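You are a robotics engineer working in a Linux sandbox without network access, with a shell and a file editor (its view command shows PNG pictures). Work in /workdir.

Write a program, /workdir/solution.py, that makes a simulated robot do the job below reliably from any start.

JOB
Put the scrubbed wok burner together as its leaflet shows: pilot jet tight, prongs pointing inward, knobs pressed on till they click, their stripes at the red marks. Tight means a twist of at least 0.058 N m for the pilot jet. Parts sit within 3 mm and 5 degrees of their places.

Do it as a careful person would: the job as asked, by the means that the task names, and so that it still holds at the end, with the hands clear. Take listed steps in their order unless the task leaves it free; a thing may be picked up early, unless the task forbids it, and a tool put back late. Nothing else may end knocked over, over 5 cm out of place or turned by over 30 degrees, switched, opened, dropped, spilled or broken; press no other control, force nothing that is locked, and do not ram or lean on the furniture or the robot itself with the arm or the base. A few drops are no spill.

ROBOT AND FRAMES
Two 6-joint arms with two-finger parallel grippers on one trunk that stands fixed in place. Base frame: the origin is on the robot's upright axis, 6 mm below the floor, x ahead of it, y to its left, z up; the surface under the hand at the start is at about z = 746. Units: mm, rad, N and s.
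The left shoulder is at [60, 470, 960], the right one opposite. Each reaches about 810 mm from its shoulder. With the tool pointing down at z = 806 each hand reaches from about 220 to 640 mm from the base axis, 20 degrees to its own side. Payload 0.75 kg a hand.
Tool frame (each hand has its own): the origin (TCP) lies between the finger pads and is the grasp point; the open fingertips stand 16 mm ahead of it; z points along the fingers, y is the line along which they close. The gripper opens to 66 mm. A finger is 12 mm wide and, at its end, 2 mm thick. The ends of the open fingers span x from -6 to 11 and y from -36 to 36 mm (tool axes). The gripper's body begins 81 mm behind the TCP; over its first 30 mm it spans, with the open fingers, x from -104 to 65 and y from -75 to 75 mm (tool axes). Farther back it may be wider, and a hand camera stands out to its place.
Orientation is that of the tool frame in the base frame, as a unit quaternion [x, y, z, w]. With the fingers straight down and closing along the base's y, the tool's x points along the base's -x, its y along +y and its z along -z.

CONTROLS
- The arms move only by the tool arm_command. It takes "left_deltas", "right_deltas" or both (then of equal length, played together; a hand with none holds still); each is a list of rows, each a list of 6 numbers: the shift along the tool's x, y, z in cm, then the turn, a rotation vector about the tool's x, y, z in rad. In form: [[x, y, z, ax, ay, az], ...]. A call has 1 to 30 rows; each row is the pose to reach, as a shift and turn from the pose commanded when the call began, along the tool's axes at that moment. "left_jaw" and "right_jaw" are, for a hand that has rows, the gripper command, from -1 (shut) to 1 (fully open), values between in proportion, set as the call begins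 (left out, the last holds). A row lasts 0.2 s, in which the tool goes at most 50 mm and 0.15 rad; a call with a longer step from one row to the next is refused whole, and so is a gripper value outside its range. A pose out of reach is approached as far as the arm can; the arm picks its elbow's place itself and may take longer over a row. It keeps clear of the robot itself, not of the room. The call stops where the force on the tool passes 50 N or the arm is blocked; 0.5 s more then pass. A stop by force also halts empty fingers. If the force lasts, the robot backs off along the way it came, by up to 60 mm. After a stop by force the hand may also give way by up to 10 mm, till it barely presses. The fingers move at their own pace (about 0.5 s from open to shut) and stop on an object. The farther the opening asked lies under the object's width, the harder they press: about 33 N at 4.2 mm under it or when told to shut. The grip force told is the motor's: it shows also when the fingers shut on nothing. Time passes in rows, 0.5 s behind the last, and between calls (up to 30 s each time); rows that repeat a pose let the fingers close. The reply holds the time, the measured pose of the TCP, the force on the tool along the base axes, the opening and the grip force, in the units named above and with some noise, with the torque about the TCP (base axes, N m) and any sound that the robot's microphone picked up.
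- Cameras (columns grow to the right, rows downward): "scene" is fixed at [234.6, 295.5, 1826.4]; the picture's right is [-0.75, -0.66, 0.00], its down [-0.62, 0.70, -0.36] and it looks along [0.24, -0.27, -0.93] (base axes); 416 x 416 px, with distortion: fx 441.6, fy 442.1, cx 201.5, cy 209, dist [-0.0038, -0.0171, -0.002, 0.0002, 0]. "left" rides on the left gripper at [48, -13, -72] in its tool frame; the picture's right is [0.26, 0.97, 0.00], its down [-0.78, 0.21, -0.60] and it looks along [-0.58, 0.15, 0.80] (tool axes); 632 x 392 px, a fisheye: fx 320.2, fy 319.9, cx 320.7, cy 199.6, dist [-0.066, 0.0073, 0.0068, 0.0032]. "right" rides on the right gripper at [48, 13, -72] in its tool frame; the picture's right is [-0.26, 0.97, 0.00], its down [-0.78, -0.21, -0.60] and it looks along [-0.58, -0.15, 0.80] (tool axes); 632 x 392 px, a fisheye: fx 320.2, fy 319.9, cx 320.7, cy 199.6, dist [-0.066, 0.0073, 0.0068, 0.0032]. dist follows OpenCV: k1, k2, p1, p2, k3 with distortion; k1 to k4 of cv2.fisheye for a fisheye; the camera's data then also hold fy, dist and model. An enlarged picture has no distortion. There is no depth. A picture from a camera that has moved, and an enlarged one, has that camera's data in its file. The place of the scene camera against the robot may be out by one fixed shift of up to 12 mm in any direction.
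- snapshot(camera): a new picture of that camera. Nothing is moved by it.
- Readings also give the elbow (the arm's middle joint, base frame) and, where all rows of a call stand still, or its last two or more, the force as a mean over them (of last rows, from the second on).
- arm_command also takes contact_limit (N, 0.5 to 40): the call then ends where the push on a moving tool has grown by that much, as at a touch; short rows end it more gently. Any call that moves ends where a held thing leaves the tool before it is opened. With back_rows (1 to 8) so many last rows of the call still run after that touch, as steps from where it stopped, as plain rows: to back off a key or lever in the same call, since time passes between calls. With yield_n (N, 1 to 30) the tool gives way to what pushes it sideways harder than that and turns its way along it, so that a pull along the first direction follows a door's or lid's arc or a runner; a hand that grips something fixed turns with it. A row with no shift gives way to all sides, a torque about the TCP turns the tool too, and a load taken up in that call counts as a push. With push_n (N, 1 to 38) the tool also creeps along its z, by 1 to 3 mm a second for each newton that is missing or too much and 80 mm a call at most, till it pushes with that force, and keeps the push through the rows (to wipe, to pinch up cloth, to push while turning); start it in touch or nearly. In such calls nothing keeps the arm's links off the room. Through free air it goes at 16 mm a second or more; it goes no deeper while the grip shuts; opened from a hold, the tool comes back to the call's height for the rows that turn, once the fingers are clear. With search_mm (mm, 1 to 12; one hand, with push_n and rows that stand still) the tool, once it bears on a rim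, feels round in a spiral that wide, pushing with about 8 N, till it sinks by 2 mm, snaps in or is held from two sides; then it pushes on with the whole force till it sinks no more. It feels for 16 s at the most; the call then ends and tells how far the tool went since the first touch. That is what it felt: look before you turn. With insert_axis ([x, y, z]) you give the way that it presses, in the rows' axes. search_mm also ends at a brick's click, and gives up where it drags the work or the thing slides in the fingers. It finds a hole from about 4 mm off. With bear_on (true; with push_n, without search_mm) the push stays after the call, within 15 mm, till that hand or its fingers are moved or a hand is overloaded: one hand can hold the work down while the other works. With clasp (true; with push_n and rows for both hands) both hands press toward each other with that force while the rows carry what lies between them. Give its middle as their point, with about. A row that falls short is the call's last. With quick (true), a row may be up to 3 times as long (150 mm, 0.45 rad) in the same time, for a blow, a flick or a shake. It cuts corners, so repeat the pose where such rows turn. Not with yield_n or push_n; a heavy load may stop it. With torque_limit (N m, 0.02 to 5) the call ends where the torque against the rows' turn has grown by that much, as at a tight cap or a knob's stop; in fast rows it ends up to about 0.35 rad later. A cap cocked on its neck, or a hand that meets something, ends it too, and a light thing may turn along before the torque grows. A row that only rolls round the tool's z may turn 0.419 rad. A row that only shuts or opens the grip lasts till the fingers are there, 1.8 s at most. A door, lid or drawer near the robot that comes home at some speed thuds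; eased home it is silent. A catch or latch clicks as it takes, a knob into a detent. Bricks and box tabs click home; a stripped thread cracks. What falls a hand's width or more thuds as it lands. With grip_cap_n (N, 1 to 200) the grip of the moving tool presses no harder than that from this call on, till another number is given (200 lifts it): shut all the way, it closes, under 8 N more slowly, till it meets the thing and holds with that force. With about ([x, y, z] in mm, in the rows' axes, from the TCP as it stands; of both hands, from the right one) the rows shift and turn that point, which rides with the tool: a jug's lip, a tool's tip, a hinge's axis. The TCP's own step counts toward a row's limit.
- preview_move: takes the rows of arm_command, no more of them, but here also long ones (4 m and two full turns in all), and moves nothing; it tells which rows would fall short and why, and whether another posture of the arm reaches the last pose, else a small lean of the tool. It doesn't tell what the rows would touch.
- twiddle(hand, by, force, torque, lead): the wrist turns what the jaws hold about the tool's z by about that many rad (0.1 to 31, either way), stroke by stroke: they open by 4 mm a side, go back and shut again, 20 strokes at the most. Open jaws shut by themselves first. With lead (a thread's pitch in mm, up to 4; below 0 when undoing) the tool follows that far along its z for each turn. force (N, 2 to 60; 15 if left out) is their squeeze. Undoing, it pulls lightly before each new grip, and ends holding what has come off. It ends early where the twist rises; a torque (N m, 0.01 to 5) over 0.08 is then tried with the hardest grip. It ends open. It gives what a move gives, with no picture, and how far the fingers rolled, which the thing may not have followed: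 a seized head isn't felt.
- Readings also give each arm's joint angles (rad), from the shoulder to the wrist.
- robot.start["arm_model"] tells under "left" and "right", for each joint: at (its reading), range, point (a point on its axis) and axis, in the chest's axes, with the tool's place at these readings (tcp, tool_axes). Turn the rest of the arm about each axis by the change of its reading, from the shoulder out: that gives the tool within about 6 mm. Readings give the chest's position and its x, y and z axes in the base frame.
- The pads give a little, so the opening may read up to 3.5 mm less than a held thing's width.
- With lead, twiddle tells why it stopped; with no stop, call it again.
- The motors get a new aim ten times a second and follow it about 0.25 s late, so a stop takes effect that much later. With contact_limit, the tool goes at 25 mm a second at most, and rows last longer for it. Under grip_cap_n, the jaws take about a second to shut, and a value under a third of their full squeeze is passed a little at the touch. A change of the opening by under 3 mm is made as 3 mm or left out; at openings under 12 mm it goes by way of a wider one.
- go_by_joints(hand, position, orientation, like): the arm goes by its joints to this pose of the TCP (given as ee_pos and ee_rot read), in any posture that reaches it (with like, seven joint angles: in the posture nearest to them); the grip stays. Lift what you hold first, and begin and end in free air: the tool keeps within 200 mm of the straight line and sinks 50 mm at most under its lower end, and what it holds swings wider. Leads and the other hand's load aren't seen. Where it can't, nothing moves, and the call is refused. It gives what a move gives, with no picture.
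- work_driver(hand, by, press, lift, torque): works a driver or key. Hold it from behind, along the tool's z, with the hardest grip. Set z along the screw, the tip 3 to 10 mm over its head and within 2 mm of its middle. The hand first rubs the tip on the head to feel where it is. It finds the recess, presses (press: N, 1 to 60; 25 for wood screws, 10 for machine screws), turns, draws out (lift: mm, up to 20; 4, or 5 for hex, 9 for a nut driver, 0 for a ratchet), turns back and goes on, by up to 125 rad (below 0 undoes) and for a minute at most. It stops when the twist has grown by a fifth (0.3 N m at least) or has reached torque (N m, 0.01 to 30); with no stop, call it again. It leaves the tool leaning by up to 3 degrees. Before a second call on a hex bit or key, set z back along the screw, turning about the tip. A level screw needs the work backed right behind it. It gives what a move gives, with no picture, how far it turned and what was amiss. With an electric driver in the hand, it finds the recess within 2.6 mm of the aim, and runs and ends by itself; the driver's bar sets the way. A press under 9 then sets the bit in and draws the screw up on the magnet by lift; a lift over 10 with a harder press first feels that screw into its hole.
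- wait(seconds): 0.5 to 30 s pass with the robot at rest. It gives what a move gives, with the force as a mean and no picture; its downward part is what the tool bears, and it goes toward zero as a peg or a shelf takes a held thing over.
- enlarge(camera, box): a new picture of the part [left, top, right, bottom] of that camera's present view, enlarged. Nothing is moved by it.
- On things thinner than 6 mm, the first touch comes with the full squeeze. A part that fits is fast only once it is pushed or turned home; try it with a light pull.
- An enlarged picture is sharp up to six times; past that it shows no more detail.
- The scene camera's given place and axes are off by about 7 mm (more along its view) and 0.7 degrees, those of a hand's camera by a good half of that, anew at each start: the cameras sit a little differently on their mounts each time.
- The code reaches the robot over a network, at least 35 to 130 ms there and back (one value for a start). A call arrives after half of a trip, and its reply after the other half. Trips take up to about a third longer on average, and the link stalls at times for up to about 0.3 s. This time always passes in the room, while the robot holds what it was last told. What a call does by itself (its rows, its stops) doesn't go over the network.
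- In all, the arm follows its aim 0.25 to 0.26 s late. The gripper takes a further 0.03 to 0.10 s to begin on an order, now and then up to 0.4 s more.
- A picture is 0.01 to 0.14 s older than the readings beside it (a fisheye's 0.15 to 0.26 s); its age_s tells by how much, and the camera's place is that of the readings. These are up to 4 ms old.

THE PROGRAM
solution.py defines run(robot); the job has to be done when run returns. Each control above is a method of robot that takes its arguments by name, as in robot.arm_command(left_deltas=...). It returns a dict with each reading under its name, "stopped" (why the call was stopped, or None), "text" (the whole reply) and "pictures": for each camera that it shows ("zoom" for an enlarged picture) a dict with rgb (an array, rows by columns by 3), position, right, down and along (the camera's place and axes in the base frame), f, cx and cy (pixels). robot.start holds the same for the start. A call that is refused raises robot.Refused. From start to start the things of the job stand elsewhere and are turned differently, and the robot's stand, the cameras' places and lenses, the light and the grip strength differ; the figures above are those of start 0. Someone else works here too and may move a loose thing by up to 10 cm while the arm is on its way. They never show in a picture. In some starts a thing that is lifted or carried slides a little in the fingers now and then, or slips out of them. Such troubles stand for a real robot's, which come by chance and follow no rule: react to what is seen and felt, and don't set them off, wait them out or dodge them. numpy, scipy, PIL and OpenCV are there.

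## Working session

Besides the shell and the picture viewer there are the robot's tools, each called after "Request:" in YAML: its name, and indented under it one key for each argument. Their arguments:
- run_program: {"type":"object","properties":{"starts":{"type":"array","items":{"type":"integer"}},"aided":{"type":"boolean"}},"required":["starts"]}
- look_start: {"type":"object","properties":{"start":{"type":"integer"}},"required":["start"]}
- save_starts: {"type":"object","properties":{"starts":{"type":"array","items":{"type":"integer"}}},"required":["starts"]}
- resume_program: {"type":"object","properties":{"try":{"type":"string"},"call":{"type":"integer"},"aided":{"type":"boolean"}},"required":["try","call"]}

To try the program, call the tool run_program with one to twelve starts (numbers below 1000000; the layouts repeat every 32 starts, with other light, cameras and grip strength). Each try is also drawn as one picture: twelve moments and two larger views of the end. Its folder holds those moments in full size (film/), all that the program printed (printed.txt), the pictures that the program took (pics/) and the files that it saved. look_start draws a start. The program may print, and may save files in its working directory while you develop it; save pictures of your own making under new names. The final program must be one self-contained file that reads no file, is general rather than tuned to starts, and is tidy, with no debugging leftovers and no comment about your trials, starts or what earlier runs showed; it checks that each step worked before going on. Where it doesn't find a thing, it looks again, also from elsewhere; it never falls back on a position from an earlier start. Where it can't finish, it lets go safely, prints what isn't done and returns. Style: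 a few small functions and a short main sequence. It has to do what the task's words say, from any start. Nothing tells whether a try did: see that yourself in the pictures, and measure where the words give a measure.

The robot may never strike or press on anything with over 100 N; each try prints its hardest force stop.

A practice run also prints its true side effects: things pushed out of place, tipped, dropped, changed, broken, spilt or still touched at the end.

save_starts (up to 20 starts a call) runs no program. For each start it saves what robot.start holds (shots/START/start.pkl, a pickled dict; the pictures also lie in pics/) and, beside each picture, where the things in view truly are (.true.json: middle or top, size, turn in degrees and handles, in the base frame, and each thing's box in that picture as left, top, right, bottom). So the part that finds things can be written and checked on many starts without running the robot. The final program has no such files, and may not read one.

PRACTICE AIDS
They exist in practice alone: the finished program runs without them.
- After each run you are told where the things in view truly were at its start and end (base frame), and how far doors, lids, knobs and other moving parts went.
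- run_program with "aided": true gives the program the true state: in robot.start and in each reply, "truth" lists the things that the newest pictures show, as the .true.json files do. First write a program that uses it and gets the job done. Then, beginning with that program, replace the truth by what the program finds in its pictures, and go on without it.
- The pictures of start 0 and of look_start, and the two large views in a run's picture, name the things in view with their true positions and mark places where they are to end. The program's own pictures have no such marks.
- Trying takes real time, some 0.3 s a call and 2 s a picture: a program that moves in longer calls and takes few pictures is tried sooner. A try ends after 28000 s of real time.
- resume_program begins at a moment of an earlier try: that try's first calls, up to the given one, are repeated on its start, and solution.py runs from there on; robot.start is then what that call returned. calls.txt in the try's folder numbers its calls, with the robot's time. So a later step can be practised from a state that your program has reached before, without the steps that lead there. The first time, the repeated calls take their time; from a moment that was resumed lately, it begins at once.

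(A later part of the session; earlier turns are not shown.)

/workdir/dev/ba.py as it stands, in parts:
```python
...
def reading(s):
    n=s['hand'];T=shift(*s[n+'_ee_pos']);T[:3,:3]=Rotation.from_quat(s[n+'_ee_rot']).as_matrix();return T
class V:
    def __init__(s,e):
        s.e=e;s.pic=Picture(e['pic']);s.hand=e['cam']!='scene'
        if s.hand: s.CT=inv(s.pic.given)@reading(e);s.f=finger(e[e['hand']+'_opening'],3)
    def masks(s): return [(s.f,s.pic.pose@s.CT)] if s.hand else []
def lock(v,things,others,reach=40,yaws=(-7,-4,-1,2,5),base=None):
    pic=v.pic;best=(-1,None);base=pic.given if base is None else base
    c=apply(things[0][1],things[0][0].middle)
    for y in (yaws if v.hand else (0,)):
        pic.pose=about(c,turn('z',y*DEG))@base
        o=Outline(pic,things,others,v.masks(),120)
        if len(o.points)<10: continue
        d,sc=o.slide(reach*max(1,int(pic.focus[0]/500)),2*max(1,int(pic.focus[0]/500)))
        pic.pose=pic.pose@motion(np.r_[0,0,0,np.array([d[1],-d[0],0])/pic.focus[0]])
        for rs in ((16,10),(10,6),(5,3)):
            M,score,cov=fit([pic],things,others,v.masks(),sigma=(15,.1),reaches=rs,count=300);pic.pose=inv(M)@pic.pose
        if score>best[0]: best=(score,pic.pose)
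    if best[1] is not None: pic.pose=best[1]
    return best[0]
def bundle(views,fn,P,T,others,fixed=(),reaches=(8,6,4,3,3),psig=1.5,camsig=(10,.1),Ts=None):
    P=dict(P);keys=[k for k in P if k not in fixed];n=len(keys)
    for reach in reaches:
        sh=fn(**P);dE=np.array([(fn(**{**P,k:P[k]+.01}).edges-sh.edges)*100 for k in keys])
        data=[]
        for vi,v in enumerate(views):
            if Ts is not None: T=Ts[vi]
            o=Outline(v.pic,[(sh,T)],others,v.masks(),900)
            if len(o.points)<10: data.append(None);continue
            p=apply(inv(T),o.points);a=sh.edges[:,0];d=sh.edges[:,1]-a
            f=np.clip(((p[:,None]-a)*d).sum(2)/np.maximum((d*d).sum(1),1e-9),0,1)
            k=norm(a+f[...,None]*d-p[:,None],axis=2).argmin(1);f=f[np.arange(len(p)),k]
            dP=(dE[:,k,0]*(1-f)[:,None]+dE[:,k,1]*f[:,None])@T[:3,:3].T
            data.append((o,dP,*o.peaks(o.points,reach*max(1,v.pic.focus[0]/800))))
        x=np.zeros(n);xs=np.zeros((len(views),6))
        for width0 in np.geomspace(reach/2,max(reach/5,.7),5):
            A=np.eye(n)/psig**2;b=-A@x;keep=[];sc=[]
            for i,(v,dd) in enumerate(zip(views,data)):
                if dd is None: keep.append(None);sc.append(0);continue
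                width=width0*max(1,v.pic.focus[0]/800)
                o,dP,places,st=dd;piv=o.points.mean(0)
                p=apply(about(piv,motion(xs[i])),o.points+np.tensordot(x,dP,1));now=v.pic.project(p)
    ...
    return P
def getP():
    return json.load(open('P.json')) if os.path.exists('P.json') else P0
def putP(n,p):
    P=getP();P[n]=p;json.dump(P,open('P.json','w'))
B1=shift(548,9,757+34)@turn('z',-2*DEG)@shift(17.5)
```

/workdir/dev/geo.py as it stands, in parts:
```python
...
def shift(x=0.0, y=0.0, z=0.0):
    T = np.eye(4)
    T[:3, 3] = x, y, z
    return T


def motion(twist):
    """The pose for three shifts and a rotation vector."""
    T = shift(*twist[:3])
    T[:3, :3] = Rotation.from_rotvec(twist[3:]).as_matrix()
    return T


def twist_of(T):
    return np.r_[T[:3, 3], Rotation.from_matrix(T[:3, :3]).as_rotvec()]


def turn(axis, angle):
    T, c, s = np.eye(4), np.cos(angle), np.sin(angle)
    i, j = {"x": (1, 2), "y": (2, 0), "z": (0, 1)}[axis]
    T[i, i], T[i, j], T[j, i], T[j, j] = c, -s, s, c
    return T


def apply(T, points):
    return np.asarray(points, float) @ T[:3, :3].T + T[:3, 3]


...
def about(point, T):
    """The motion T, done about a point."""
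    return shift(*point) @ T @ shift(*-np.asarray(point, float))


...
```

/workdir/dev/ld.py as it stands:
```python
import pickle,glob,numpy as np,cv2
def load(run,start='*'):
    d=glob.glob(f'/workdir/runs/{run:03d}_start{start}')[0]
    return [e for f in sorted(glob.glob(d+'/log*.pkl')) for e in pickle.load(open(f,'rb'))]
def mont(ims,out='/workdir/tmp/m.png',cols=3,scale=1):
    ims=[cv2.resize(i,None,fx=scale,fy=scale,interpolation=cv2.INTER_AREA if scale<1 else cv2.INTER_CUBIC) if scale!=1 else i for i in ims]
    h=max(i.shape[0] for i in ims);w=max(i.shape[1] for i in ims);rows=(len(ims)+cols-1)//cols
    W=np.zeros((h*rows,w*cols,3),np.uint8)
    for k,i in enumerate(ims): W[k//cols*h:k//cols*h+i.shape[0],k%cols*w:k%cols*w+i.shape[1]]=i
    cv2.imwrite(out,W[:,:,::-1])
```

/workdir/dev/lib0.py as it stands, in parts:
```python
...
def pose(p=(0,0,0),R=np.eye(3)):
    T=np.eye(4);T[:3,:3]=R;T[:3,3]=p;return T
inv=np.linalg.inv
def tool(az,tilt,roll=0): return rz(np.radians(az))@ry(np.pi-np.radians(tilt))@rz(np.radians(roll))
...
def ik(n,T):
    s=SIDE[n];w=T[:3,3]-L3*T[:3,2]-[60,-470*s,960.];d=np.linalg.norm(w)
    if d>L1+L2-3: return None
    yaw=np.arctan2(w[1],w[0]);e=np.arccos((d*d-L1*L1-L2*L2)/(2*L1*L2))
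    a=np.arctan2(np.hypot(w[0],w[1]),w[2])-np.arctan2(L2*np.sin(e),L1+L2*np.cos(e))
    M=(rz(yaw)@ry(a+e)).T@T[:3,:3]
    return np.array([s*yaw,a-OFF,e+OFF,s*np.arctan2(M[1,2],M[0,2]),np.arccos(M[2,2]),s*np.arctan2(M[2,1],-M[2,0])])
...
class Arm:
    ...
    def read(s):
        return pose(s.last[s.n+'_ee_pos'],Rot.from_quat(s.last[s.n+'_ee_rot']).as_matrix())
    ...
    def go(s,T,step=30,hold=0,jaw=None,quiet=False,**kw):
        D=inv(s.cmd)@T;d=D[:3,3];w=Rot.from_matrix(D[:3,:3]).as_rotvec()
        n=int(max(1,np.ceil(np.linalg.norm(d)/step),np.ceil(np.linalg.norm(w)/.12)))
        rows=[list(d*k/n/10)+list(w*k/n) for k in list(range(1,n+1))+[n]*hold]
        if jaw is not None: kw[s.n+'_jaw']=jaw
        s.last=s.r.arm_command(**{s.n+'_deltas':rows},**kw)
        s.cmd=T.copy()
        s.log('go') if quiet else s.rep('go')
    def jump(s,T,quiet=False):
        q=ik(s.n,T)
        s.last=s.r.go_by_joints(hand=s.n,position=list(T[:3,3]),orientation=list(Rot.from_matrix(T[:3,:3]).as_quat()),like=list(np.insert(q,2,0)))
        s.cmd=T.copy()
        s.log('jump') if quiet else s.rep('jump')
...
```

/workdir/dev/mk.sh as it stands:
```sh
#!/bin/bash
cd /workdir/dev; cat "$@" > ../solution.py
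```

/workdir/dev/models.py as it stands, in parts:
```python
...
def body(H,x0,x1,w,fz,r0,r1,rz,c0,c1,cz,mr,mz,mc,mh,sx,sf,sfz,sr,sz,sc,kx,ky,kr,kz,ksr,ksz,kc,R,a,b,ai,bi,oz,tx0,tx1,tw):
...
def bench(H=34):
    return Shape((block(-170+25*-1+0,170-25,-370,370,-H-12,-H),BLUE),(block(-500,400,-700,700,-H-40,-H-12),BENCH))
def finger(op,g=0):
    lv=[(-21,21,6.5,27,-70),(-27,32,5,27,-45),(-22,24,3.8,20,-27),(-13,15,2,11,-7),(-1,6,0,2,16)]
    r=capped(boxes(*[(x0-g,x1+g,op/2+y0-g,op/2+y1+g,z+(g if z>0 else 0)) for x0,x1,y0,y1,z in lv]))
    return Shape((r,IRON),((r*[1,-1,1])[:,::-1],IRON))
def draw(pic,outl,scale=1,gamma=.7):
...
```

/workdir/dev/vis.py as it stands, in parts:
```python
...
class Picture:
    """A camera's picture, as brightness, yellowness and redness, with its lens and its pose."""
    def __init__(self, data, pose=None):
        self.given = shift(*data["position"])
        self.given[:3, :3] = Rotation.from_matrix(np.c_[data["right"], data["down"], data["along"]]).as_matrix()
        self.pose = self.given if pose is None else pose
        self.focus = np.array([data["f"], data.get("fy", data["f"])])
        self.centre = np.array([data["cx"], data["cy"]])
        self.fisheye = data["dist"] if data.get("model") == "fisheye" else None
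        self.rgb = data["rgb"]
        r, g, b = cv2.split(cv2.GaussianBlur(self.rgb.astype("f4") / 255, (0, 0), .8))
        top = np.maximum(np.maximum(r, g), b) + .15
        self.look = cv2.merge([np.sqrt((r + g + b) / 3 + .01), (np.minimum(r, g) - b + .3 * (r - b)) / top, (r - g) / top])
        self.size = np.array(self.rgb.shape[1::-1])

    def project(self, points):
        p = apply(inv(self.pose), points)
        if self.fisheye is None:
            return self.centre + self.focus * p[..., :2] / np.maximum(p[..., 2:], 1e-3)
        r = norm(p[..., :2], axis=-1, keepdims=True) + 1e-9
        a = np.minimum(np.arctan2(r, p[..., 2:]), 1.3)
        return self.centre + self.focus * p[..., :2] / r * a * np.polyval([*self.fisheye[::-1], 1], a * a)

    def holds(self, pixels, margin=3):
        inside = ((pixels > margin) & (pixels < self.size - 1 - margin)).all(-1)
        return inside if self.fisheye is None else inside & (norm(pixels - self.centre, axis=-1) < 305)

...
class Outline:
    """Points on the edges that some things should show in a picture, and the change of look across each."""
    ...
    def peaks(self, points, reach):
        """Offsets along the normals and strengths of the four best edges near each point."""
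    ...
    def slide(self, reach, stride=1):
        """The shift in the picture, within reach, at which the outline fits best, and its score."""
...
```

```bash
cd /workdir; cat runs/012_start1/printed.txt | cut -c1-160; wc -l runs/012_start1/calls.txt
```

```text
no stud 70 10
no stud 35 25
no main 85 10
no main 50 25
no main 20 10
no socket 25 25
no inner burner 25 25
no flame crown 60 10
no flame ring 20 32
no gas knob 25 25
no wok prong 85 20
no main -20 10
no main -50 40
j4 4 err [ -0.  10.   0.   9.   5. -11.] pos [-3.3  0.1 -7.3] F [1.4 0.  1.2] 
j4 4 err [ -0.  10.   0.   9.   1. -11.] pos [-3.3  0.1 -7.4] F [1.  0.3 2.3] 
j4 4 err [ -0.  10.   0.   7.  -1. -11.] pos [-3.7 -0.1 -7.6] F [ 0.2 -0.2  1.1] 
j4 4 err [-0. 10.  5.  5. -5. -9.] pos [-5.  -0.3 -8.9] F [0.9 0.9 0.9] 
j4 4 err [-0. 10.  5. -2. -4. -4.] pos [-5.9 -0.6 -9.7] F [-0.8 -1.1  0.4] 
j4 -4 err [-0. 10.  5. -2.  2. -5.] pos [-6.2 -0.7 -9.9] F [-1.2 -0.2 -0.2] 
j4 -4 err [-0. 10.  5.  2.  6. -4.] pos [-6.2 -0.6 -9.9] F [-1.3  0.7  0.7] 
j4 -4 err [-0. 10.  5. -4.  3.  2.] pos [-5.1 -0.7 -9. ] F [-0.6  0.2  0.8] 
j4 -4 err [-0. 10.  5. -4.  7.  2.] pos [-5.1 -0.7 -9. ] F [-1.8 -0.1  1.2] 
j4 -4 err [-0. 10.  5. -4. 11.  2.] pos [-5.1 -0.7 -9. ] F [-2.7 -0.1  0.8] 
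j4 -4 err [-0. 10.  5. -9.  8.  5.] pos [-4.  -0.9 -8.2] F [-1.8 -0.1  1.5] 
j4 4 err [-0. 10.  5. -9.  4.  7.] pos [-4.  -0.9 -8.2] F [-2.  -0.8  0.7] 
j3 4 err [ -0.  10.   5. -13.   4.   7.] pos [-4.  -0.9 -8.2] F [-0.9 -0.4  1.5] 
j3 4 err [-0. 10.  5.  8.  2. -9.] pos [-3.8  0.6 -8. ] F [-0.5  0.8  0.8] 
j3 4 err [ -0.  10.   5.   7.   2. -12.] pos [-3.6  0.7 -7.9] F [-0.1  0.5  2.3] 
j3 4 err [ -0.  10.   5. -11.   2.   9.] pos [-3.4  0.1 -8.1] F [-1.5  0.6  1.6] 
j3 4 err [ -0.  10.   5. -15.   2.   9.] pos [-3.4  0.1 -8.1] F [-0.9 -0.3  0.6] 
j3 -4 err [ -0.  10.   5. -11.   2.   9.] pos [-3.4  0.1 -8.1] F [-1.8 -0.2  1.1] 
j3 -4 err [-0. 10.  5. -7.  2.  9.] pos [-3.4  0.1 -8.1] F [-1.7 -0.   0.9] 
j3 -4 err [-0. 10.  5. -3.  2.  3.] pos [-3.4  0.1 -8.1] F [-0.8  0.5 -0.1] 
j3 -4 err [-0. 10.  5.  1.  2.  3.] pos [-3.4  0.1 -8.1] F [-0.5 -0.6  0.6] 
j3 -4 err [-0. 10.  5.  7.  2. -9.] pos [-3.5  0.3 -8.1] F [-2.5  0.3  0.8] 
j3 -4 err [-0. 10.  5.  6.  2. -4.] pos [-3.5 -0.  -8.1] F [-2.7 -0.6  0.1] 
j3 4 err [-0. 10.  5. -7.  2.  2.] pos [-3.5 -0.5 -8. ] F [-1.6 -0.5  1.3] 
down err [ -0.   8.   4. -10.   8.   5.] pos [ -3.8  -0.9 -10.6] F [0.6 0.2 0.7] 
down err [ -0.   7.   3. -10.   8.   3.] pos [ -3.5  -0.5 -13.9] F [ 1.1 -0.   1.2] 
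down err [-0.  4.  2. -5.  8. -2.] pos [ -2.6  -0.8 -15.7] F [-0.6  0.3  5.4] 
down err [-0. -2.  1.  4.  9. -9.] pos [ -2.   -0.8 -15.8] F [-3.  -0.3  7.6] 
down err [ -0.  -6.  -2.   5.  10. -10.] pos [  0.1  -0.9 -15.9] F [-6.4 -0.5 11. ] 
down err [ -0. -13.  -3.   6.   5.  -9.] pos [  1.6  -0.7 -15.8] F [-6.9 -0.4 14.2] 
down err [ -2. -18.  -5.   9.   5. -14.] pos [  3.   -0.8 -16. ] F [-7.5  0.  17.4] 
down err [ -2. -23.  -7.   4.   0.  -8.] pos [  4.9  -0.8 -16. ] F [-9.1  0.5 18.7] 
down err [ -2. -27.  -9.   9.   1. -14.] pos [  6.7  -0.7 -16. ] F [-8.9  0.5 20.3] 
down err [ -2. -33.  -9.  10.  -1. -17.] pos [  8.   -0.6 -16.1] F [-9.9  0.4 22.9] 
down err [ -2. -35. -13.   9.   0. -16.] pos [  9.6  -0.7 -15.9] F [-12.5  -0.2  24.8] 
down err [ -2. -43. -13.  13.  -2. -20.] pos [ 11.   -1.  -16.2] F [-13.1  -1.1  26.2] 
down err [ -2. -48. -14.   8.  -3. -13.] pos [ 12.5  -0.8 -16.4] F [-13.1  -0.4  29. ] 
down err [ -2. -54. -15.  14.  -5. -20.] pos [ 14.   -0.9 -16.3] F [-14.5  -0.6  29.8] 
down err [ -2. -59. -18.  13.  -4. -19.] pos [ 15.9  -0.9 -16.3] F [-15.1  -1.2  31.8] 
up err [ -2. -48. -20.   8. -14. -13.] pos [ 16.   -0.8 -16.3] F [-12.3  -0.1  31.9] 
up err [ -2. -37. -23.   6. -19. -10.] pos [ 15.9  -0.7 -16.3] F [-7.3  0.2 27.6] 
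up err [ -2. -26. -24.   4. -26. -10.] pos [ 15.7  -0.6 -16.1] F [ 4.1 -0.3 20.3] 
up err [ -2. -17. -25.   2. -25.  -5.] pos [ 14.7  -0.7 -16. ] F [ 7.8  1.1 15. ] 
up err [ -2. -11. -25.   0. -20.  -5.] pos [ 12.7  -0.5 -16. ] F [ 5.   0.6 13.8] 
up err [ -2.  -3. -26.   5. -18.  -8.] pos [ 11.2  -0.6 -15.9] F [ 6.7 -0.4 12.1] 
up err [ -2.   3. -24.   0. -15.  -2.] pos [  9.3  -0.7 -16. ] F [ 7.   0.2 10.4] 
up err [ -0.   9. -21.  -2. -11.  -0.] pos [  7.3  -0.5 -15.8] F [7.  0.5 8.3] 
up err [ -0.  14. -18.   1. -12.  -3.] pos [  5.1  -0.4 -15.7] F [ 6.1 -0.8  5.9] 
up err [ -0.  21. -13.  -1.  -9.  -1.] pos [  2.6  -0.6 -15.8] F [ 5.7 -0.3  4.2] 
right hand would fall short: row 2 (row 2: joint 2 at its end (1 is at the shoulder); short by 263.0 mm and 0.0 rad; no clear posture reaches the last pose from
go right [431.1  13.1 886. ] err [ -4.2  -6.1 -28.9] [-2.3  1.7 -0. ] F [1.3, -0.2, -2.1] op 0.0 
282 runs/012_start1/calls.txt
```

```bash
cd /workdir/dev; grep -n "rows=" ../runs/007_start1/solution.py; cat > e7.py <<'E'
def run(robot):
    np.set_printoptions(suppress=True,linewidth=200,precision=1)
    R=Arm(robot,'right')
    for P,tl in (([430,10,900],tool(50,40,0)),([430,10,900],tool(50,15,0))):
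        R.jump(pose(P,tl),quiet=True);R.go(R.cmd,hold=2,quiet=True)
        print(R.last['right_joint angles'])
        for tag,row in (('trans',[0,0,.03,0,0,0]),('tinyrot',[0,0,.03,0,1e-9,0]),('rot',[0,0,0,0,1e-3,0]),('tinytrans',[0,0,1e-4,0,0,0])):
            Q=[]
            for k in range(10):
                r=robot.arm_command(right_deltas=[[v*(-1)**k for v in row]]);Q.append(np.delete(r['right_joint angles'],2)-ik('right',R.cmd))
            print(tag);print(np.round(np.array(Q).T[2:]*1e3).astype(int))
E
./mk.sh lib0.py e7.py
```

```text
40:        rows=[list(d*k/n/10)+list(w*k/n) for k in list(range(1,n+1))+[n]*hold]
```

Request:
run_program:
  starts: [1]
  aided: true

```text
start 1: the program ran to its end; ended at 67 s after 84 calls; force stops 0; side effects: none; picture: runs/013_start1/film.png
truly, at the start (base frame, mm): inner burner middle [506.0, -155.0, 777.0], turned -92.0 degrees; flame crown middle [651.0, -164.0, 769.0], turned 26.0 degrees; burner ring middle [656.0, -299.0, 774.0], turned 84.0 degrees; flame ring middle [512.0, -280.0, 765.0], turned -92.0 degrees; wind guard middle [586.0, 264.0, 780.0], turned 170.0 degrees; wok prong middle [448.0, 347.0, 798.0], turned -92.0 degrees; wok prong middle [446.0, 295.0, 798.0], turned -92.0 degrees; wok prong middle [445.0, 243.0, 798.0], turned -92.0 degrees; wok prong middle [443.0, 191.0, 798.0], turned -92.0 degrees; pilot jet middle [396.0, -173.0, 765.0], turned 48.0 degrees; gas knob middle [405.0, -238.0, 772.0], turned -106.0 degrees; gas knob middle [342.0, -279.0, 760.0], turned 120.0 degrees; wok burner body middle [548.0, 9.0, 789.0], turned -92.0 degrees; burner board middle [555.0, 9.0, 758.0], turned -92.0 degrees
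truly, at the end (base frame, mm): inner burner middle [506.0, -155.0, 777.0], turned -92.0 degrees; flame crown middle [651.0, -164.0, 769.0], turned 26.0 degrees; burner ring middle [656.0, -299.0, 774.0], turned 84.0 degrees; flame ring middle [512.0, -280.0, 765.0], turned -92.0 degrees; wind guard middle [586.0, 264.0, 780.0], turned 170.0 degrees; wok prong middle [448.0, 347.0, 798.0], turned -92.0 degrees; wok prong middle [446.0, 295.0, 798.0], turned -92.0 degrees; wok prong middle [445.0, 243.0, 798.0], turned -92.0 degrees; wok prong middle [443.0, 191.0, 798.0], turned -92.0 degrees; pilot jet middle [396.0, -173.0, 765.0], turned 48.0 degrees; gas knob middle [405.0, -238.0, 772.0], turned -106.0 degrees; gas knob middle [342.0, -279.0, 760.0], turned 120.0 degrees; wok burner body middle [548.0, 9.0, 789.0], turned -92.0 degrees; burner board middle [555.0, 9.0, 758.0], turned -92.0 degrees; wok burner leaflet middle [829.0, 1.0, 878.0], turned -92.0 degrees
[0.922, 0.559, 0.0, 1.475, -0.073, 0.429, 0.112]
trans
[[ 2  2  2  2  2  2  2  2  2  2]
 [10 10 10 10 10 10 10 10 10 10]
 [ 7  7  7  7  7  7  7  7  7  7]
 [-4 -4 -4 -4 -4 -4 -4 -4 -4 -4]]
tinyrot
[[ 2  2  2  2  2  2  2  2  2  2]
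 [10 10 10 10 10 10 10 10 10 10]
 [ 7  7  7  7  7  7  7  7  7  7]
 [-4 -4 -4 -4 -4 -4 -4 -4 -4 -4]]
rot
[[ 2  2  2  2  2  2  2  2  2  2]
 [10 10 10 10 10 10 10 10 10 10]
 [ 7  7  7  7  7  7  7  7  7  7]
 [-4 -4 -6 -6 -6 -6 -6 -6 -6 -6]]
tinytrans
[[ 2  2  2  2  2  2  2  2  2  2]
 [10 10 10 10 10 10 10 10 10 10]
 [ 7  7  7  7  7  7  7  7  7  7]
 [-6 -6 -6 -6 -6 -6 -6 -6 -6 -6]]
[0.922, 0.808, 0.0, 0.897, -0.014, 1.197, 0.051]
trans
[[ 8  8  8  8  8  8  8  8  8  8]
 [-1 -1 -1 -1 -1 -1 -1 -1 -1 -1]
 [ 1  1  1  1  1  1  1  1  1  1]
 [ 3  3  3  3  3  3  3  3  3  3]]
tinyrot
[[ 8  8  8  8  8  8  8  8  8  8]
 [-1 -1 -1 -1 -1 -1 -1 -1 -1 -1]
 [ 1  1  1  1  1  1  1  1  1  1]
 [ 3  3  3  3  3  3  3  3  3  3]]
rot
[[ 8  8  8  8  8  8  8  8  8  8]
 [-1 -1 -1 -1 -1 -1 -1 -1 -1 -1]
 [ 1  1  1  1  1  1  1  1  1  1]
 [ 3  3  3  3  3  3  3  3  3  3]]
tinytrans
[[ 8  8  8  8  8  8  8  8  8  8]
 [-1 -1 -1 -1 -1 -1 -1 -1 -1 -1]
 [ 1  1  1  1  1  1  1  1  1  1]
 [ 3  3  3  3  3  3  3  3  3  3]]
```

```bash
cd /workdir; head -22 runs/013_start1/printed.txt | cut -c1-160
```

```text
[0.922, 0.559, 0.0, 1.475, -0.073, 0.429, 0.112]
trans
[[ 2  2  2  2  2  2  2  2  2  2]
 [10 10 10 10 10 10 10 10 10 10]
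 [ 7  7  7  7  7  7  7  7  7  7]
 [-4 -4 -4 -4 -4 -4 -4 -4 -4 -4]]
tinyrot
[[ 2  2  2  2  2  2  2  2  2  2]
 [10 10 10 10 10 10 10 10 10 10]
 [ 7  7  7  7  7  7  7  7  7  7]
 [-4 -4 -4 -4 -4 -4 -4 -4 -4 -4]]
rot
[[ 2  2  2  2  2  2  2  2  2  2]
 [10 10 10 10 10 10 10 10 10 10]
 [ 7  7  7  7  7  7  7  7  7  7]
 [-4 -4 -6 -6 -6 -6 -6 -6 -6 -6]]
tinytrans
[[ 2  2  2  2  2  2  2  2  2  2]
 [10 10 10 10 10 10 10 10 10 10]
 [ 7  7  7  7  7  7  7  7  7  7]
 [-6 -6 -6 -6 -6 -6 -6 -6 -6 -6]]
[0.922, 0.808, 0.0, 0.897, -0.014, 1.197, 0.051]
```

```bash
cd /workdir/dev
python3 - <<'E'
s=open('ba.py').read()
a=s.index('class V:');b=s.index('def getP')
new='''class V:
    """pictures sharing one camera pose"""
    def __init__(s,*es):
        e=s.e=es[0];s.pics=[Picture(x['pic']) for x in es];s.pic=s.pics[0];s.hand=e['cam']!='scene'
        if s.hand: s.CT=inv(s.pic.given)@reading(e);s.f=finger(e[e['hand']+'_opening'],3)
    def masks(s): return [(s.f,s.pic.pose@s.CT)] if s.hand else []
    def set(s,T):
        for p in s.pics: p.pose=T
def lock(v,things,others,reach=40,yaws=(-7,-4,-1,2,5),base=None,k=0,sigma=(15,.1)):
    pic=v.pics[k];best=(-1,None);base=pic.given if base is None else base
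    c=apply(things[0][1],things[0][0].middle)
    for y in (yaws if v.hand else (0,)):
        pic.pose=about(c,turn('z',y*DEG))@base
        o=Outline(pic,things,others,v.masks(),120)
        if len(o.points)<10: continue
        d,sc=o.slide(reach*max(1,int(pic.focus[0]/400)),2*max(1,int(pic.focus[0]/500)))
        pic.pose=pic.pose@motion(np.r_[0,0,0,np.array([d[1],-d[0],0])/pic.focus[0]])
        for rs in ((16,10),(10,6),(5,3)):
            M,score,cov=fit([pic],things,others,v.masks(),sigma=sigma,reaches=rs,count=300);pic.pose=inv(M)@pic.pose
        if score>best[0]: best=(score,pic.pose)
    if best[1] is not None: v.set(best[1])
    return best[0]
def bundle(views,fn,P,T,others,fixed=(),reaches=(8,6,4,3,3),psig=1.5,camsig=(10,.1),Ts=None,quiet=False):
    P=dict(P);keys=[k for k in P if k not in fixed];n=len(keys)
    for reach in reaches:
        sh=fn(**P);dE=np.array([(fn(**{**P,k:P[k]+.01}).edges-sh.edges)*100 for k in keys])
        data=[]
        for vi,v in enumerate(views):
          data.append([])
          for pic in v.pics:
            if Ts is not None: T=Ts[vi]
            o=Outline(pic,[(sh,T)],others,v.masks(),700)
            if len(o.points)<10: continue
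            p=apply(inv(T),o.points);a=sh.edges[:,0];d=sh.edges[:,1]-a
            f=np.clip(((p[:,None]-a)*d).sum(2)/np.maximum((d*d).sum(1),1e-9),0,1)
            k=norm(a+f[...,None]*d-p[:,None],axis=2).argmin(1);f=f[np.arange(len(p)),k]
            dP=(dE[:,k,0]*(1-f)[:,None]+dE[:,k,1]*f[:,None])@T[:3,:3].T
            data[-1].append((o,dP,*o.peaks(o.points,reach*(max(1,pic.focus[0]/800) if v.hand else 1))))
        x=np.zeros(n);xs=np.zeros((len(views),6));pr=np.diag(np.repeat(camsig,6//len(camsig))**-2.)
        for width0 in np.geomspace(reach/2,max(reach/5,.7),5):
            A=np.eye(n)/psig**2;b=-A@x;keep=[];sc=[]
            for i,(v,dds) in enumerate(zip(views,data)):
                if not dds: keep.append(None);sc.append(0);continue
                piv=dds[0][0].points.mean(0);H=pr.copy();g=-pr@xs[i];G=np.zeros((6,n))
                for o,dP,places,st in dds:
                    pic=o.picture;width=width0*(max(1,pic.focus[0]/800) if v.hand else 1)
                    p=apply(about(piv,motion(xs[i])),o.points+np.tensordot(x,dP,1));now=pic.project(p)
                    slope=np.stack([((pic.project(p+.01*e)-now)*o.normal).sum(1)*100 for e in np.eye(3)],1)
                    J=np.c_[slope,np.cross(p-piv,slope)];K=np.einsum('kij,ij->ik',dP,slope)
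                    gap=places-(now*o.normal).sum(1)[:,None];w=st*np.exp(-gap**2/(2*width**2));w*=(o.weight/(w.sum(1)+.15)/(4*width**2))[:,None]
                    W=w.sum(1)[:,None];r=(w*gap).sum(1)
                    H+=J.T@(J*W);G+=J.T@(K*W);g+=J.T@r;A+=K.T@(K*W);b+=K.T@r
                sc.append(o.weight@(st*np.exp(-gap**2/4.5)).max(1)/o.weight.sum())
                Hi=inv(H);A-=G.T@Hi@G;b-=G.T@Hi@g;keep.append((Hi,G,g))
            dx=np.linalg.solve(A,b);x+=dx
            for i,kk in enumerate(keep):
                if kk: xs[i]+=kk[0]@(kk[2]-kk[1]@dx)
        for k,d in zip(keys,x): P[k]+=d
        for v,dds,xi in zip(views,data,xs):
            if dds: v.set(inv(about(dds[0][0].points.mean(0),motion(xi)))@v.pic.pose)
    sd=np.sqrt(np.diag(inv(A)))
    if not quiet: print('scores',np.array(sc));print(' '.join(f'{k}={P[k]:.2f}({s:.2f})' for k,s in zip(keys,sd)))
    return P
'''
open('ba.py','w').write(s[:a]+new+s[b:].replace("757+34","757+38"))
E
cat > t2.py <<'E'
from ba import *
S=[l for l in load(12) if l['tag']=='shot'];be=[(bench(38),B1)]
P=getP()['body'];P.update(H=38,mz=25,mc=2,mh=3,sr=3,ksr=3,sc=.9,kc=.9)
sc=V(*S[1:7])
print(lock(sc,[(body(**P),B1)],be,reach=12))
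hv=[V(S[i],S[i+1]) for i in range(len(S)) if S[i]['what'] in('stud','main','shaft','socket') and S[i]['pic'].get('model')=='fisheye']
sc=V(*[e for e in S if e['what']=='scene'][1:6]);print(lock(sc,[(body(**P),B1)],be,reach=12))
for it in range(2):
    s=np.array([lock(v,[(body(**P),B1)],be) for v in hv]);print(s)
    good=[v for v,x in zip(hv,s) if x>.52]
    P=bundle(good+[sc],body,P,B1,be,fixed=['ky'],psig=.7)
putP('body',P)
sh=body(**P)
mont([draw(v.pics[1],[Outline(v.pics[1],[(sh,B1)],be,v.masks())]) for v in good[::2]][:9],cols=3,scale=.85)
pickle.dump([(v.e['hand'],reading(v.e),v.pic.given,v.pic.pose) for v in good]+[sc.pic.pose],open('hv12.pkl','wb'))
E
sed -i '/^sc=V(\*S\[1:7\])/,+1d' t2.py; time python3 t2.py
```

```text
0.7458020217907236
[0.65 0.71 0.69 0.7  0.63 0.66 0.75 0.61 0.62 0.64 0.7  0.7  0.62 0.65 0.69]
scores [0.36 0.4  0.43 0.52 0.51 0.45 0.48 0.55 0.42 0.6  0.46 0.43 0.49 0.57 0.55 0.79]
H=38.62(0.70) x0=-158.05(0.12) x1=107.36(0.12) w=107.91(0.08) fz=0.32(0.05) r0=72.47(0.05) r1=77.12(0.06) rz=5.48(0.03) c0=26.66(0.05) c1=30.91(0.04) cz=4.20(0.06) mr=8.93(0.04) mz=21.63(0.12) mc=5.99(0.13) mh=1.27(0.17) sx=-63.68(0.06) sf=6.23(0.04) sfz=2.07(0.08) sr=3.02(0.04) sz=11.31(0.11) sc=1.01(0.10) kx=-130.37(0.10) kr=10.94(0.02) kz=2.92(0.06) ksr=2.85(0.04) ksz=14.03(0.12) kc=0.87(0.09) R=100.66(0.07) a=14.52(0.03) b=10.43(0.02) ai=10.52(0.04) bi=6.55(0.03) oz=14.85(0.05) tx0=-109.87(0.18) tx1=-102.70(0.09) tw=4.23(0.10)
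[0.69 0.74 0.72 0.73 0.6  0.72 0.77 0.64 0.67 0.68 0.71 0.74 0.68 0.7  0.7 ]
scores [0.35 0.4  0.44 0.51 0.28 0.48 0.45 0.53 0.41 0.61 0.48 0.43 0.49 0.57 0.55 0.78]
H=38.97(0.70) x0=-158.11(0.12) x1=107.36(0.12) w=108.00(0.08) fz=0.33(0.05) r0=72.48(0.05) r1=77.13(0.06) rz=5.52(0.03) c0=26.69(0.05) c1=30.89(0.04) cz=4.30(0.06) mr=8.93(0.04) mz=20.28(0.16) mc=4.71(0.16) mh=-0.26(0.37) sx=-63.72(0.06) sf=6.23(0.04) sfz=2.13(0.08) sr=2.97(0.04) sz=11.40(0.11) sc=0.96(0.10) kx=-130.35(0.10) kr=10.90(0.02) kz=2.93(0.07) ksr=2.84(0.04) ksz=13.93(0.11) kc=0.80(0.09) R=100.66(0.07) a=14.54(0.03) b=10.44(0.02) ai=10.52(0.04) bi=6.55(0.03) oz=14.79(0.05) tx0=-109.82(0.18) tx1=-102.69(0.09) tw=4.27(0.10)
real	1m0.304s
user	1m43.991s
sys	0m4.363s
```

View /workdir/tmp/m.png

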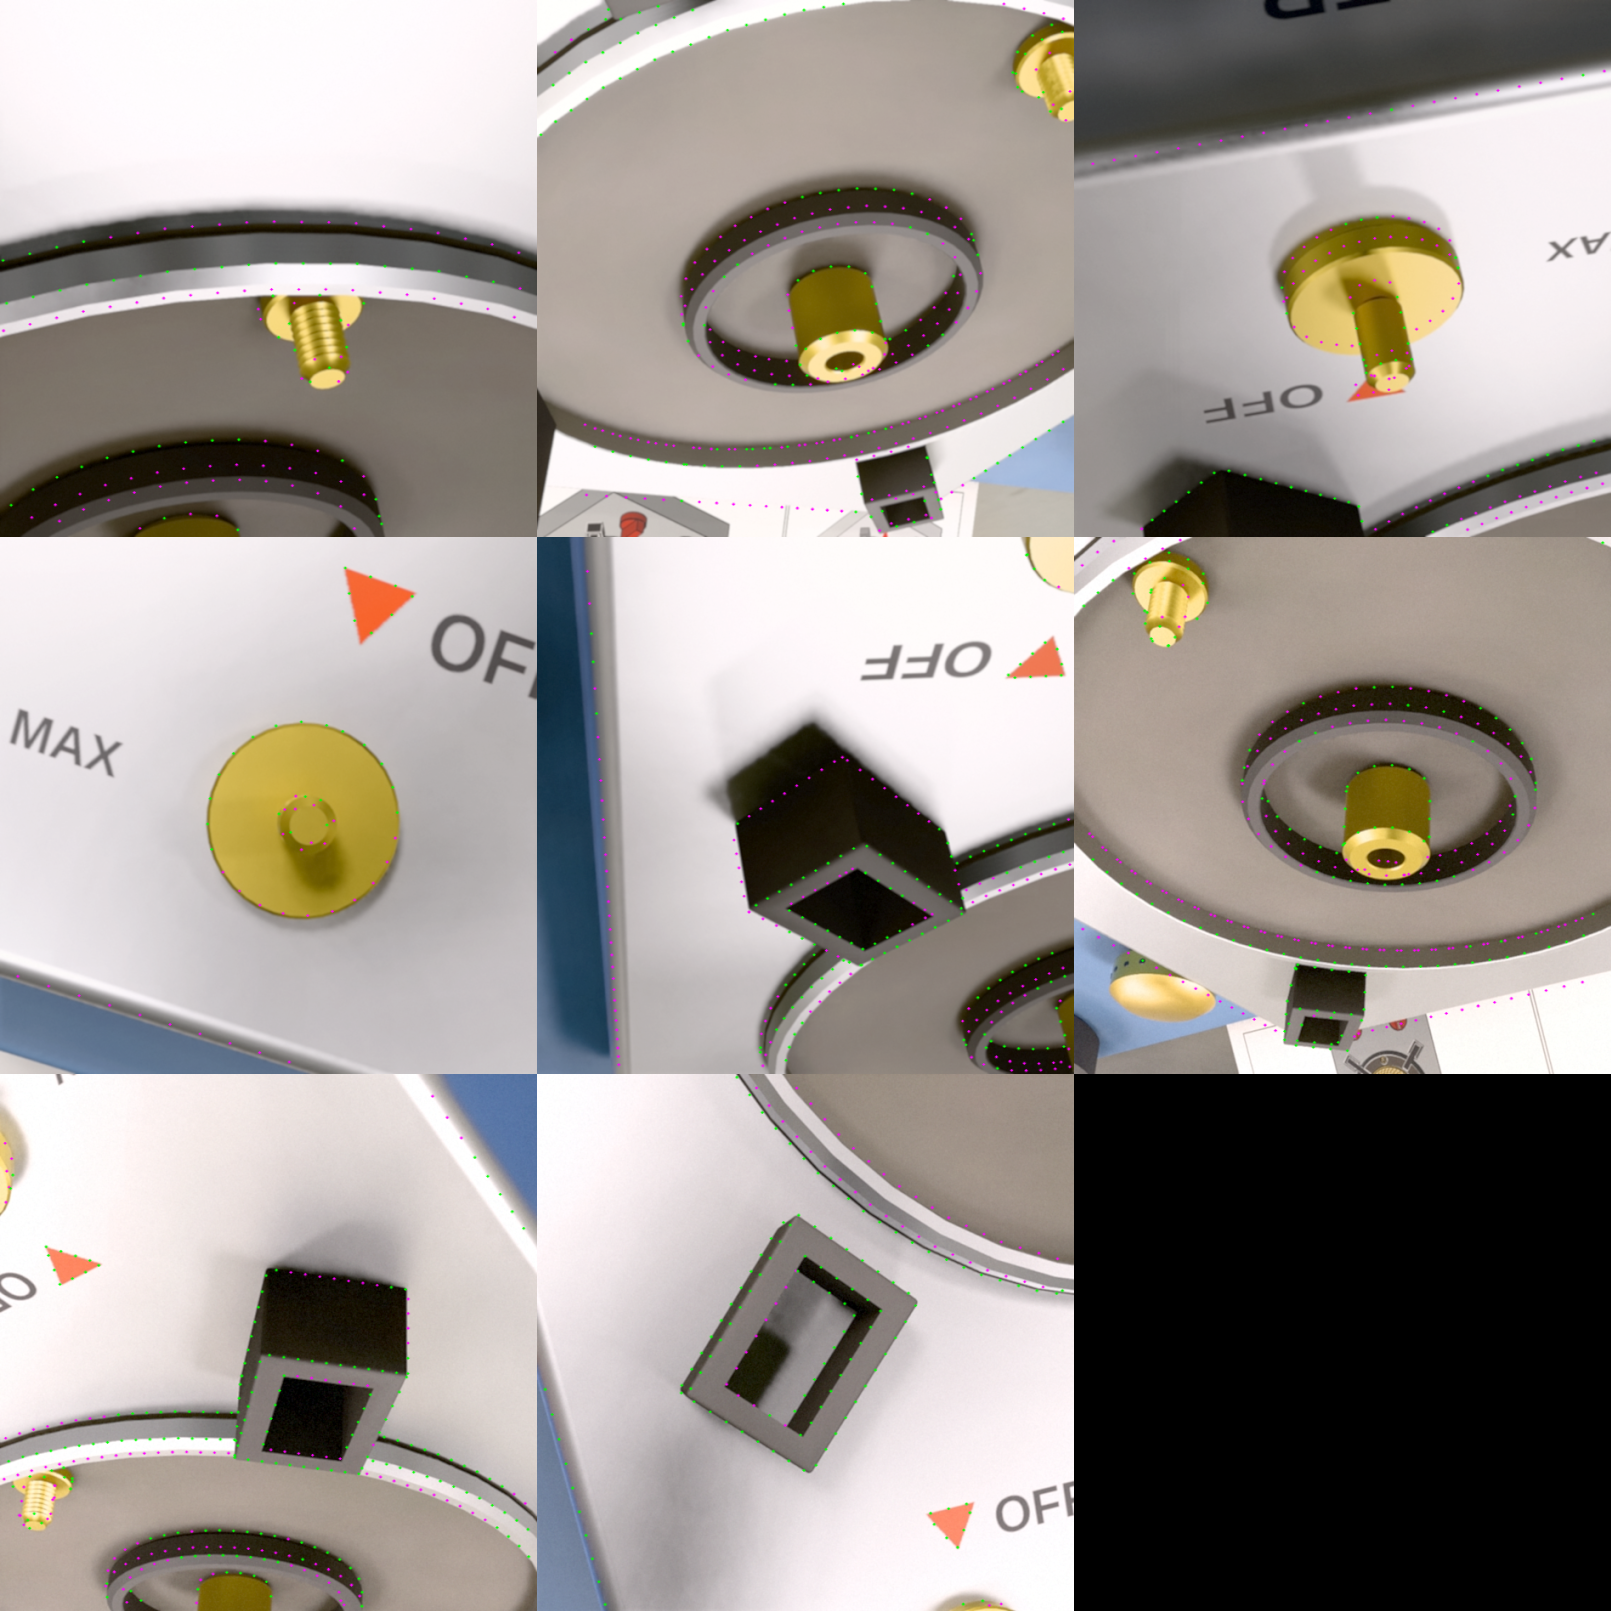

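```bash
cd /workdir/dev; cat > t4.py <<'E'
from ba import *
S=[l for l in load(12) if l['tag']=='shot']
def chk(a,b,tag):
    a,b=Picture(a['pic']),Picture(b['pic']);k=b.focus[0]/a.focus[0]
    u,v=np.meshgrid(np.arange(b.size[0]),np.arange(b.size[1]));r=np.dstack([(u-b.centre[0])/b.focus[0],(v-b.centre[1])/b.focus[1],np.ones(u.shape)])
    px=a.project(apply(a.pose,r*100)).astype('f4')
    A=cv2.remap(a.look[...,0],px,None,cv2.INTER_CUBIC,borderMode=cv2.BORDER_REPLICATE);B=cv2.GaussianBlur(b.look[...,0],(0,0),k)
    W=np.eye(2,3,dtype='f4')
    try: cc,W=cv2.findTransformECC(B,A,W,cv2.MOTION_AFFINE,(3,50,1e-5),a.holds(px).astype('u1'))
    except Exception: return
    c=b.size/2;print(tag,'zoom',round(k,2),'at',px[int(c[1]),int(c[0])],'cc',round(cc,3),'shift(px of wide)',(W@[*c,1]-c)/k,'scale%',100*(np.diag(W)-1),'dpose',twist_of(inv(a.pose)@b.pose)[:3])
for i in range(len(S)):
    if S[i]['pic'].get('model')=='fisheye' and i%3==0: chk(S[i],S[i+1],S[i]['what']+' '+S[i]['cam'])
sc=[e for e in S if e['cam']=='scene']
for e in sc[1:5]: chk(sc[0],e,'scene')
for e in sc[2:6]: chk(sc[1],e,'scene zz')
print({k:v for k,v in sc[1]['pic'].items() if k!='rgb'},{k:v for k,v in S[1]['pic'].items() if k!='rgb'},{k:v for k,v in S[0]['pic'].items() if k!='rgb'})
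E
python3 t4.py
```

```text
finger left zoom 1.16 at [319.41 200.63] cc 0.992 shift(px of wide) [-0.22  0.58] scale% [0.53 0.59] dpose [-0.  0.  0.]
finger left zoom 1.16 at [319.41 200.63] cc 0.99 shift(px of wide) [-0.26 -0.25] scale% [0.02 0.3 ] dpose [-0.  0.  0.]
finger right zoom 1.16 at [319.41 200.63] cc 0.996 shift(px of wide) [-0.29  0.02] scale% [0.36 0.17] dpose [0. 0. 0.]
finger right zoom 1.16 at [319.41 200.63] cc 0.996 shift(px of wide) [-0.25  0.23] scale% [0.4  0.22] dpose [-0. -0.  0.]
stud right zoom 5.29 at [324.32 130.69] cc 0.94 shift(px of wide) [-1.07  1.54] scale% [-0.57 -3.94] dpose [ 0.  0. -0.]
main right zoom 4.21 at [329.35 166.91] cc 0.968 shift(px of wide) [-0.24 -0.15] scale% [-1.21 -0.6 ] dpose [ 0.  0. -0.]
shaft right zoom 4.71 at [317.78 136.12] cc 0.969 shift(px of wide) [-0.69 -0.76] scale% [-0.54 -0.46] dpose [ 0.  0. -0.]
socket right zoom 3.64 at [322.21 131.51] cc 0.96 shift(px of wide) [-0.85  1.22] scale% [-0.39 -1.63] dpose [0. 0. 0.]
flame crown right zoom 3.83 at [320.55 130.55] cc 0.988 shift(px of wide) [-0.93 -0.64] scale% [ 0.34 -0.12] dpose [ 0. -0. -0.]
burner ring right zoom 1.88 at [318.32 116.67] cc 0.994 shift(px of wide) [-0.34 -0.27] scale% [ 0.08 -0.34] dpose [0. 0. 0.]
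flame ring right zoom 1.88 at [318.99 115.45] cc 0.994 shift(px of wide) [-0.5  -0.45] scale% [ 0.17 -0.02] dpose [ 0. -0.  0.]
pilot jet right zoom 3.75 at [317.66 134.51] cc 0.979 shift(px of wide) [-0.47 -0.61] scale% [-1.21  0.15] dpose [-0. -0.  0.]
wind guard left zoom 1.92 at [308.86 136.2 ] cc 0.994 shift(px of wide) [-0.6  -0.42] scale% [0.21 0.09] dpose [ 0.  0. -0.]
wok prong left zoom 2.81 at [317.4  120.48] cc 0.971 shift(px of wide) [-0.67  0.36] scale% [ 0.22 -0.99] dpose [0. 0. 0.]
main left zoom 3.39 at [318.16 127.17] cc 0.98 shift(px of wide) [-0.47 -0.22] scale% [-0.22 -0.64] dpose [ 0.  0. -0.]
socket left zoom 3.62 at [323.41 128.09] cc 0.982 shift(px of wide) [-0.27  0.14] scale% [-1.16 -0.57] dpose [ 0. -0.  0.]
scene zoom 2.77 at [157.   208.17] cc 0.984 shift(px of wide) [-0.26 -0.36] scale% [-0.04 -0.12] dpose [-0.  0.  0.]
scene zoom 5.93 at [113.94 208.11] cc 0.975 shift(px of wide) [-0.38 -0.53] scale% [-0.03 -0.64] dpose [-0.  0.  0.]
scene zoom 5.94 at [144.98 172.04] cc 0.97 shift(px of wide) [-0.32 -0.38] scale% [-0.92 -0.09] dpose [-0.  0.  0.]
scene zoom 5.94 at [165.99 245.07] cc 0.977 shift(px of wide) [-0.4  -0.55] scale% [0.   0.66] dpose [-0.  0.  0.]
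scene zz zoom 2.14 at [ 88.71 207.83] cc 0.991 shift(px of wide) [-0.07 -0.28] scale% [-0.08 -0.14] dpose [-0.  0.  0.]
scene zz zoom 2.14 at [174.72 108.01] cc 0.993 shift(px of wide) [-0.15 -0.2 ] scale% [-0.17 -0.18] dpose [-0.  0.  0.]
scene zz zoom 2.14 at [232.93 310.11] cc 0.993 shift(px of wide) [-0.29 -0.34] scale% [ 0.07 -0.1 ] dpose [-0.  0.  0.]
scene zz zoom 2.14 at [316.09 204.94] cc 0.995 shift(px of wide) [-0.22 -0.31] scale% [0.12 0.03] dpose [-0.  0.  0.]
{'position': array([ 241.2,  261.6, 1797.6]), 'right': array([-0.83, -0.56,  0.  ]), 'down': array([-0.52,  0.78, -0.35]), 'along': array([ 0.2 , -0.29, -0.94]), 'f': 1221.8, 'cx': 331.3, 'cy': 210.3, 'age_s': 0.089} {'position': array([284.8, 239.9, 962.4]), 'right': array([-0.23,  0.97,  0.12]), 'down': array([0.96, 0.2 , 0.2 ]), 'along': array([ 0.17,  0.16, -0.97]), 'f': 371.3, 'cx': 317.5, 'cy': 314.8, 'age_s': 0.194} {'position': array([284.8, 239.9, 962.4]), 'right': array([-0.23,  0.97,  0.12]), 'down': array([0.96, 0.2 , 0.2 ]), 'along': array([ 0.17,  0.16, -0.97]), 'f': 320.2, 'cx': 320.7, 'cy': 199.6, 'fy': 319.9, 'dist': array([-0.07,  0.01,  0.01,  0.  ]), 'model': 'fisheye', 'age_s': 0.21}
```

```bash
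cd /workdir/dev; sed -i 's/self.centre = np.array(\[data\["cx"\], data\["cy"\]\])$/self.centre = np.array([data["cx"], data["cy"]]) - .5/' vis.py; cat geo.py vis.py > core.py; cat > t4.py <<'E'
from ba import *
S=[l for l in load(12) if l['tag']=='shot']
def chk(a,b,tag):
    a,b=Picture(a['pic']),Picture(b['pic']);k=b.focus[0]/a.focus[0]
    u,v=np.meshgrid(np.arange(b.size[0]),np.arange(b.size[1]));r=np.dstack([(u-b.centre[0])/b.focus[0],(v-b.centre[1])/b.focus[1],np.ones(u.shape)])
    px=a.project(apply(a.pose,r*100)).astype('f4')
    A=cv2.remap(a.rgb.astype('f4').mean(2)/255,px,None,cv2.INTER_CUBIC,borderMode=cv2.BORDER_REPLICATE)[20:-20,20:-20]
    out=[]
    for g in (.5,1,1.5,2.2,3):
        e=[(np.abs(cv2.GaussianBlur((b.rgb.astype('f4')/255)**g,(0,0),s*k)[20:-20,20:-20].__pow__(1/g).mean(2)-A).mean()*255,s) for s in (.3,.45,.6,.8,1,1.3)]
        out.append('%.2f/%.2f'%min(e))
    print(tag,round(k,1),out)
    return [cv2.remap(a.rgb,px,None,cv2.INTER_CUBIC),b.rgb]
ims=[]
for i in range(len(S)):
    if S[i]['pic'].get('model')=='fisheye' and i%3==0 and S[i]['what']!='finger':
        r=chk(S[i],S[i+1],S[i]['what']+' '+S[i]['cam'])
        if S[i]['what'] in('stud','socket'): ims+=r+[(128+(r[0].astype(int)-r[1])).clip(0,255).astype('u1')]
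sc=[e for e in S if e['cam']=='scene']
for e in sc[2:5]: chk(sc[1],e,'scene')
mont(ims,cols=3,scale=.6)
E
python3 t4.py
```

```text
stud right 5.3 ['49.63/0.30', '49.32/1.30', '48.08/1.30', '46.52/1.30', '44.92/1.30']
main right 4.2 ['16.95/0.60', '16.02/1.30', '14.79/1.30', '13.72/1.30', '13.39/1.00']
shaft right 4.7 ['30.60/0.30', '30.39/1.30', '29.91/1.30', '29.31/1.30', '28.71/1.30']
socket right 3.6 ['27.98/0.80', '27.14/1.30', '26.13/1.30', '24.93/1.30', '23.88/1.30']
flame crown right 3.8 ['17.64/0.60', '17.40/1.00', '17.01/1.30', '16.56/1.30', '16.21/1.30']
burner ring right 1.9 ['17.60/0.30', '17.54/1.00', '17.21/1.30', '16.82/1.30', '16.54/1.30']
flame ring right 1.9 ['14.44/0.60', '14.25/1.00', '13.96/1.30', '13.65/1.30', '13.48/1.00']
pilot jet right 3.8 ['18.32/0.80', '18.17/1.30', '17.97/1.30', '17.70/1.30', '17.47/1.30']
wind guard left 1.9 ['18.00/0.45', '17.81/0.80', '17.49/1.30', '17.15/1.30', '16.93/1.30']
wok prong left 2.8 ['12.20/1.30', '12.06/1.30', '12.09/1.00', '12.32/0.80', '12.56/0.60']
main left 3.4 ['10.29/0.60', '9.82/0.80', '9.35/1.00', '8.94/0.80', '8.71/0.80']
socket left 3.6 ['26.87/0.45', '26.38/1.30', '25.68/1.30', '25.07/1.30', '24.71/1.30']
scene 2.1 ['4.87/0.30', '4.79/0.30', '4.75/0.30', '4.75/0.30', '4.82/0.30']
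scene 2.1 ['5.29/0.30', '5.19/0.30', '5.15/0.30', '5.15/0.30', '5.25/0.30']
scene 2.1 ['4.10/0.30', '4.08/0.30', '4.08/0.30', '4.12/0.30', '4.20/0.30']
```

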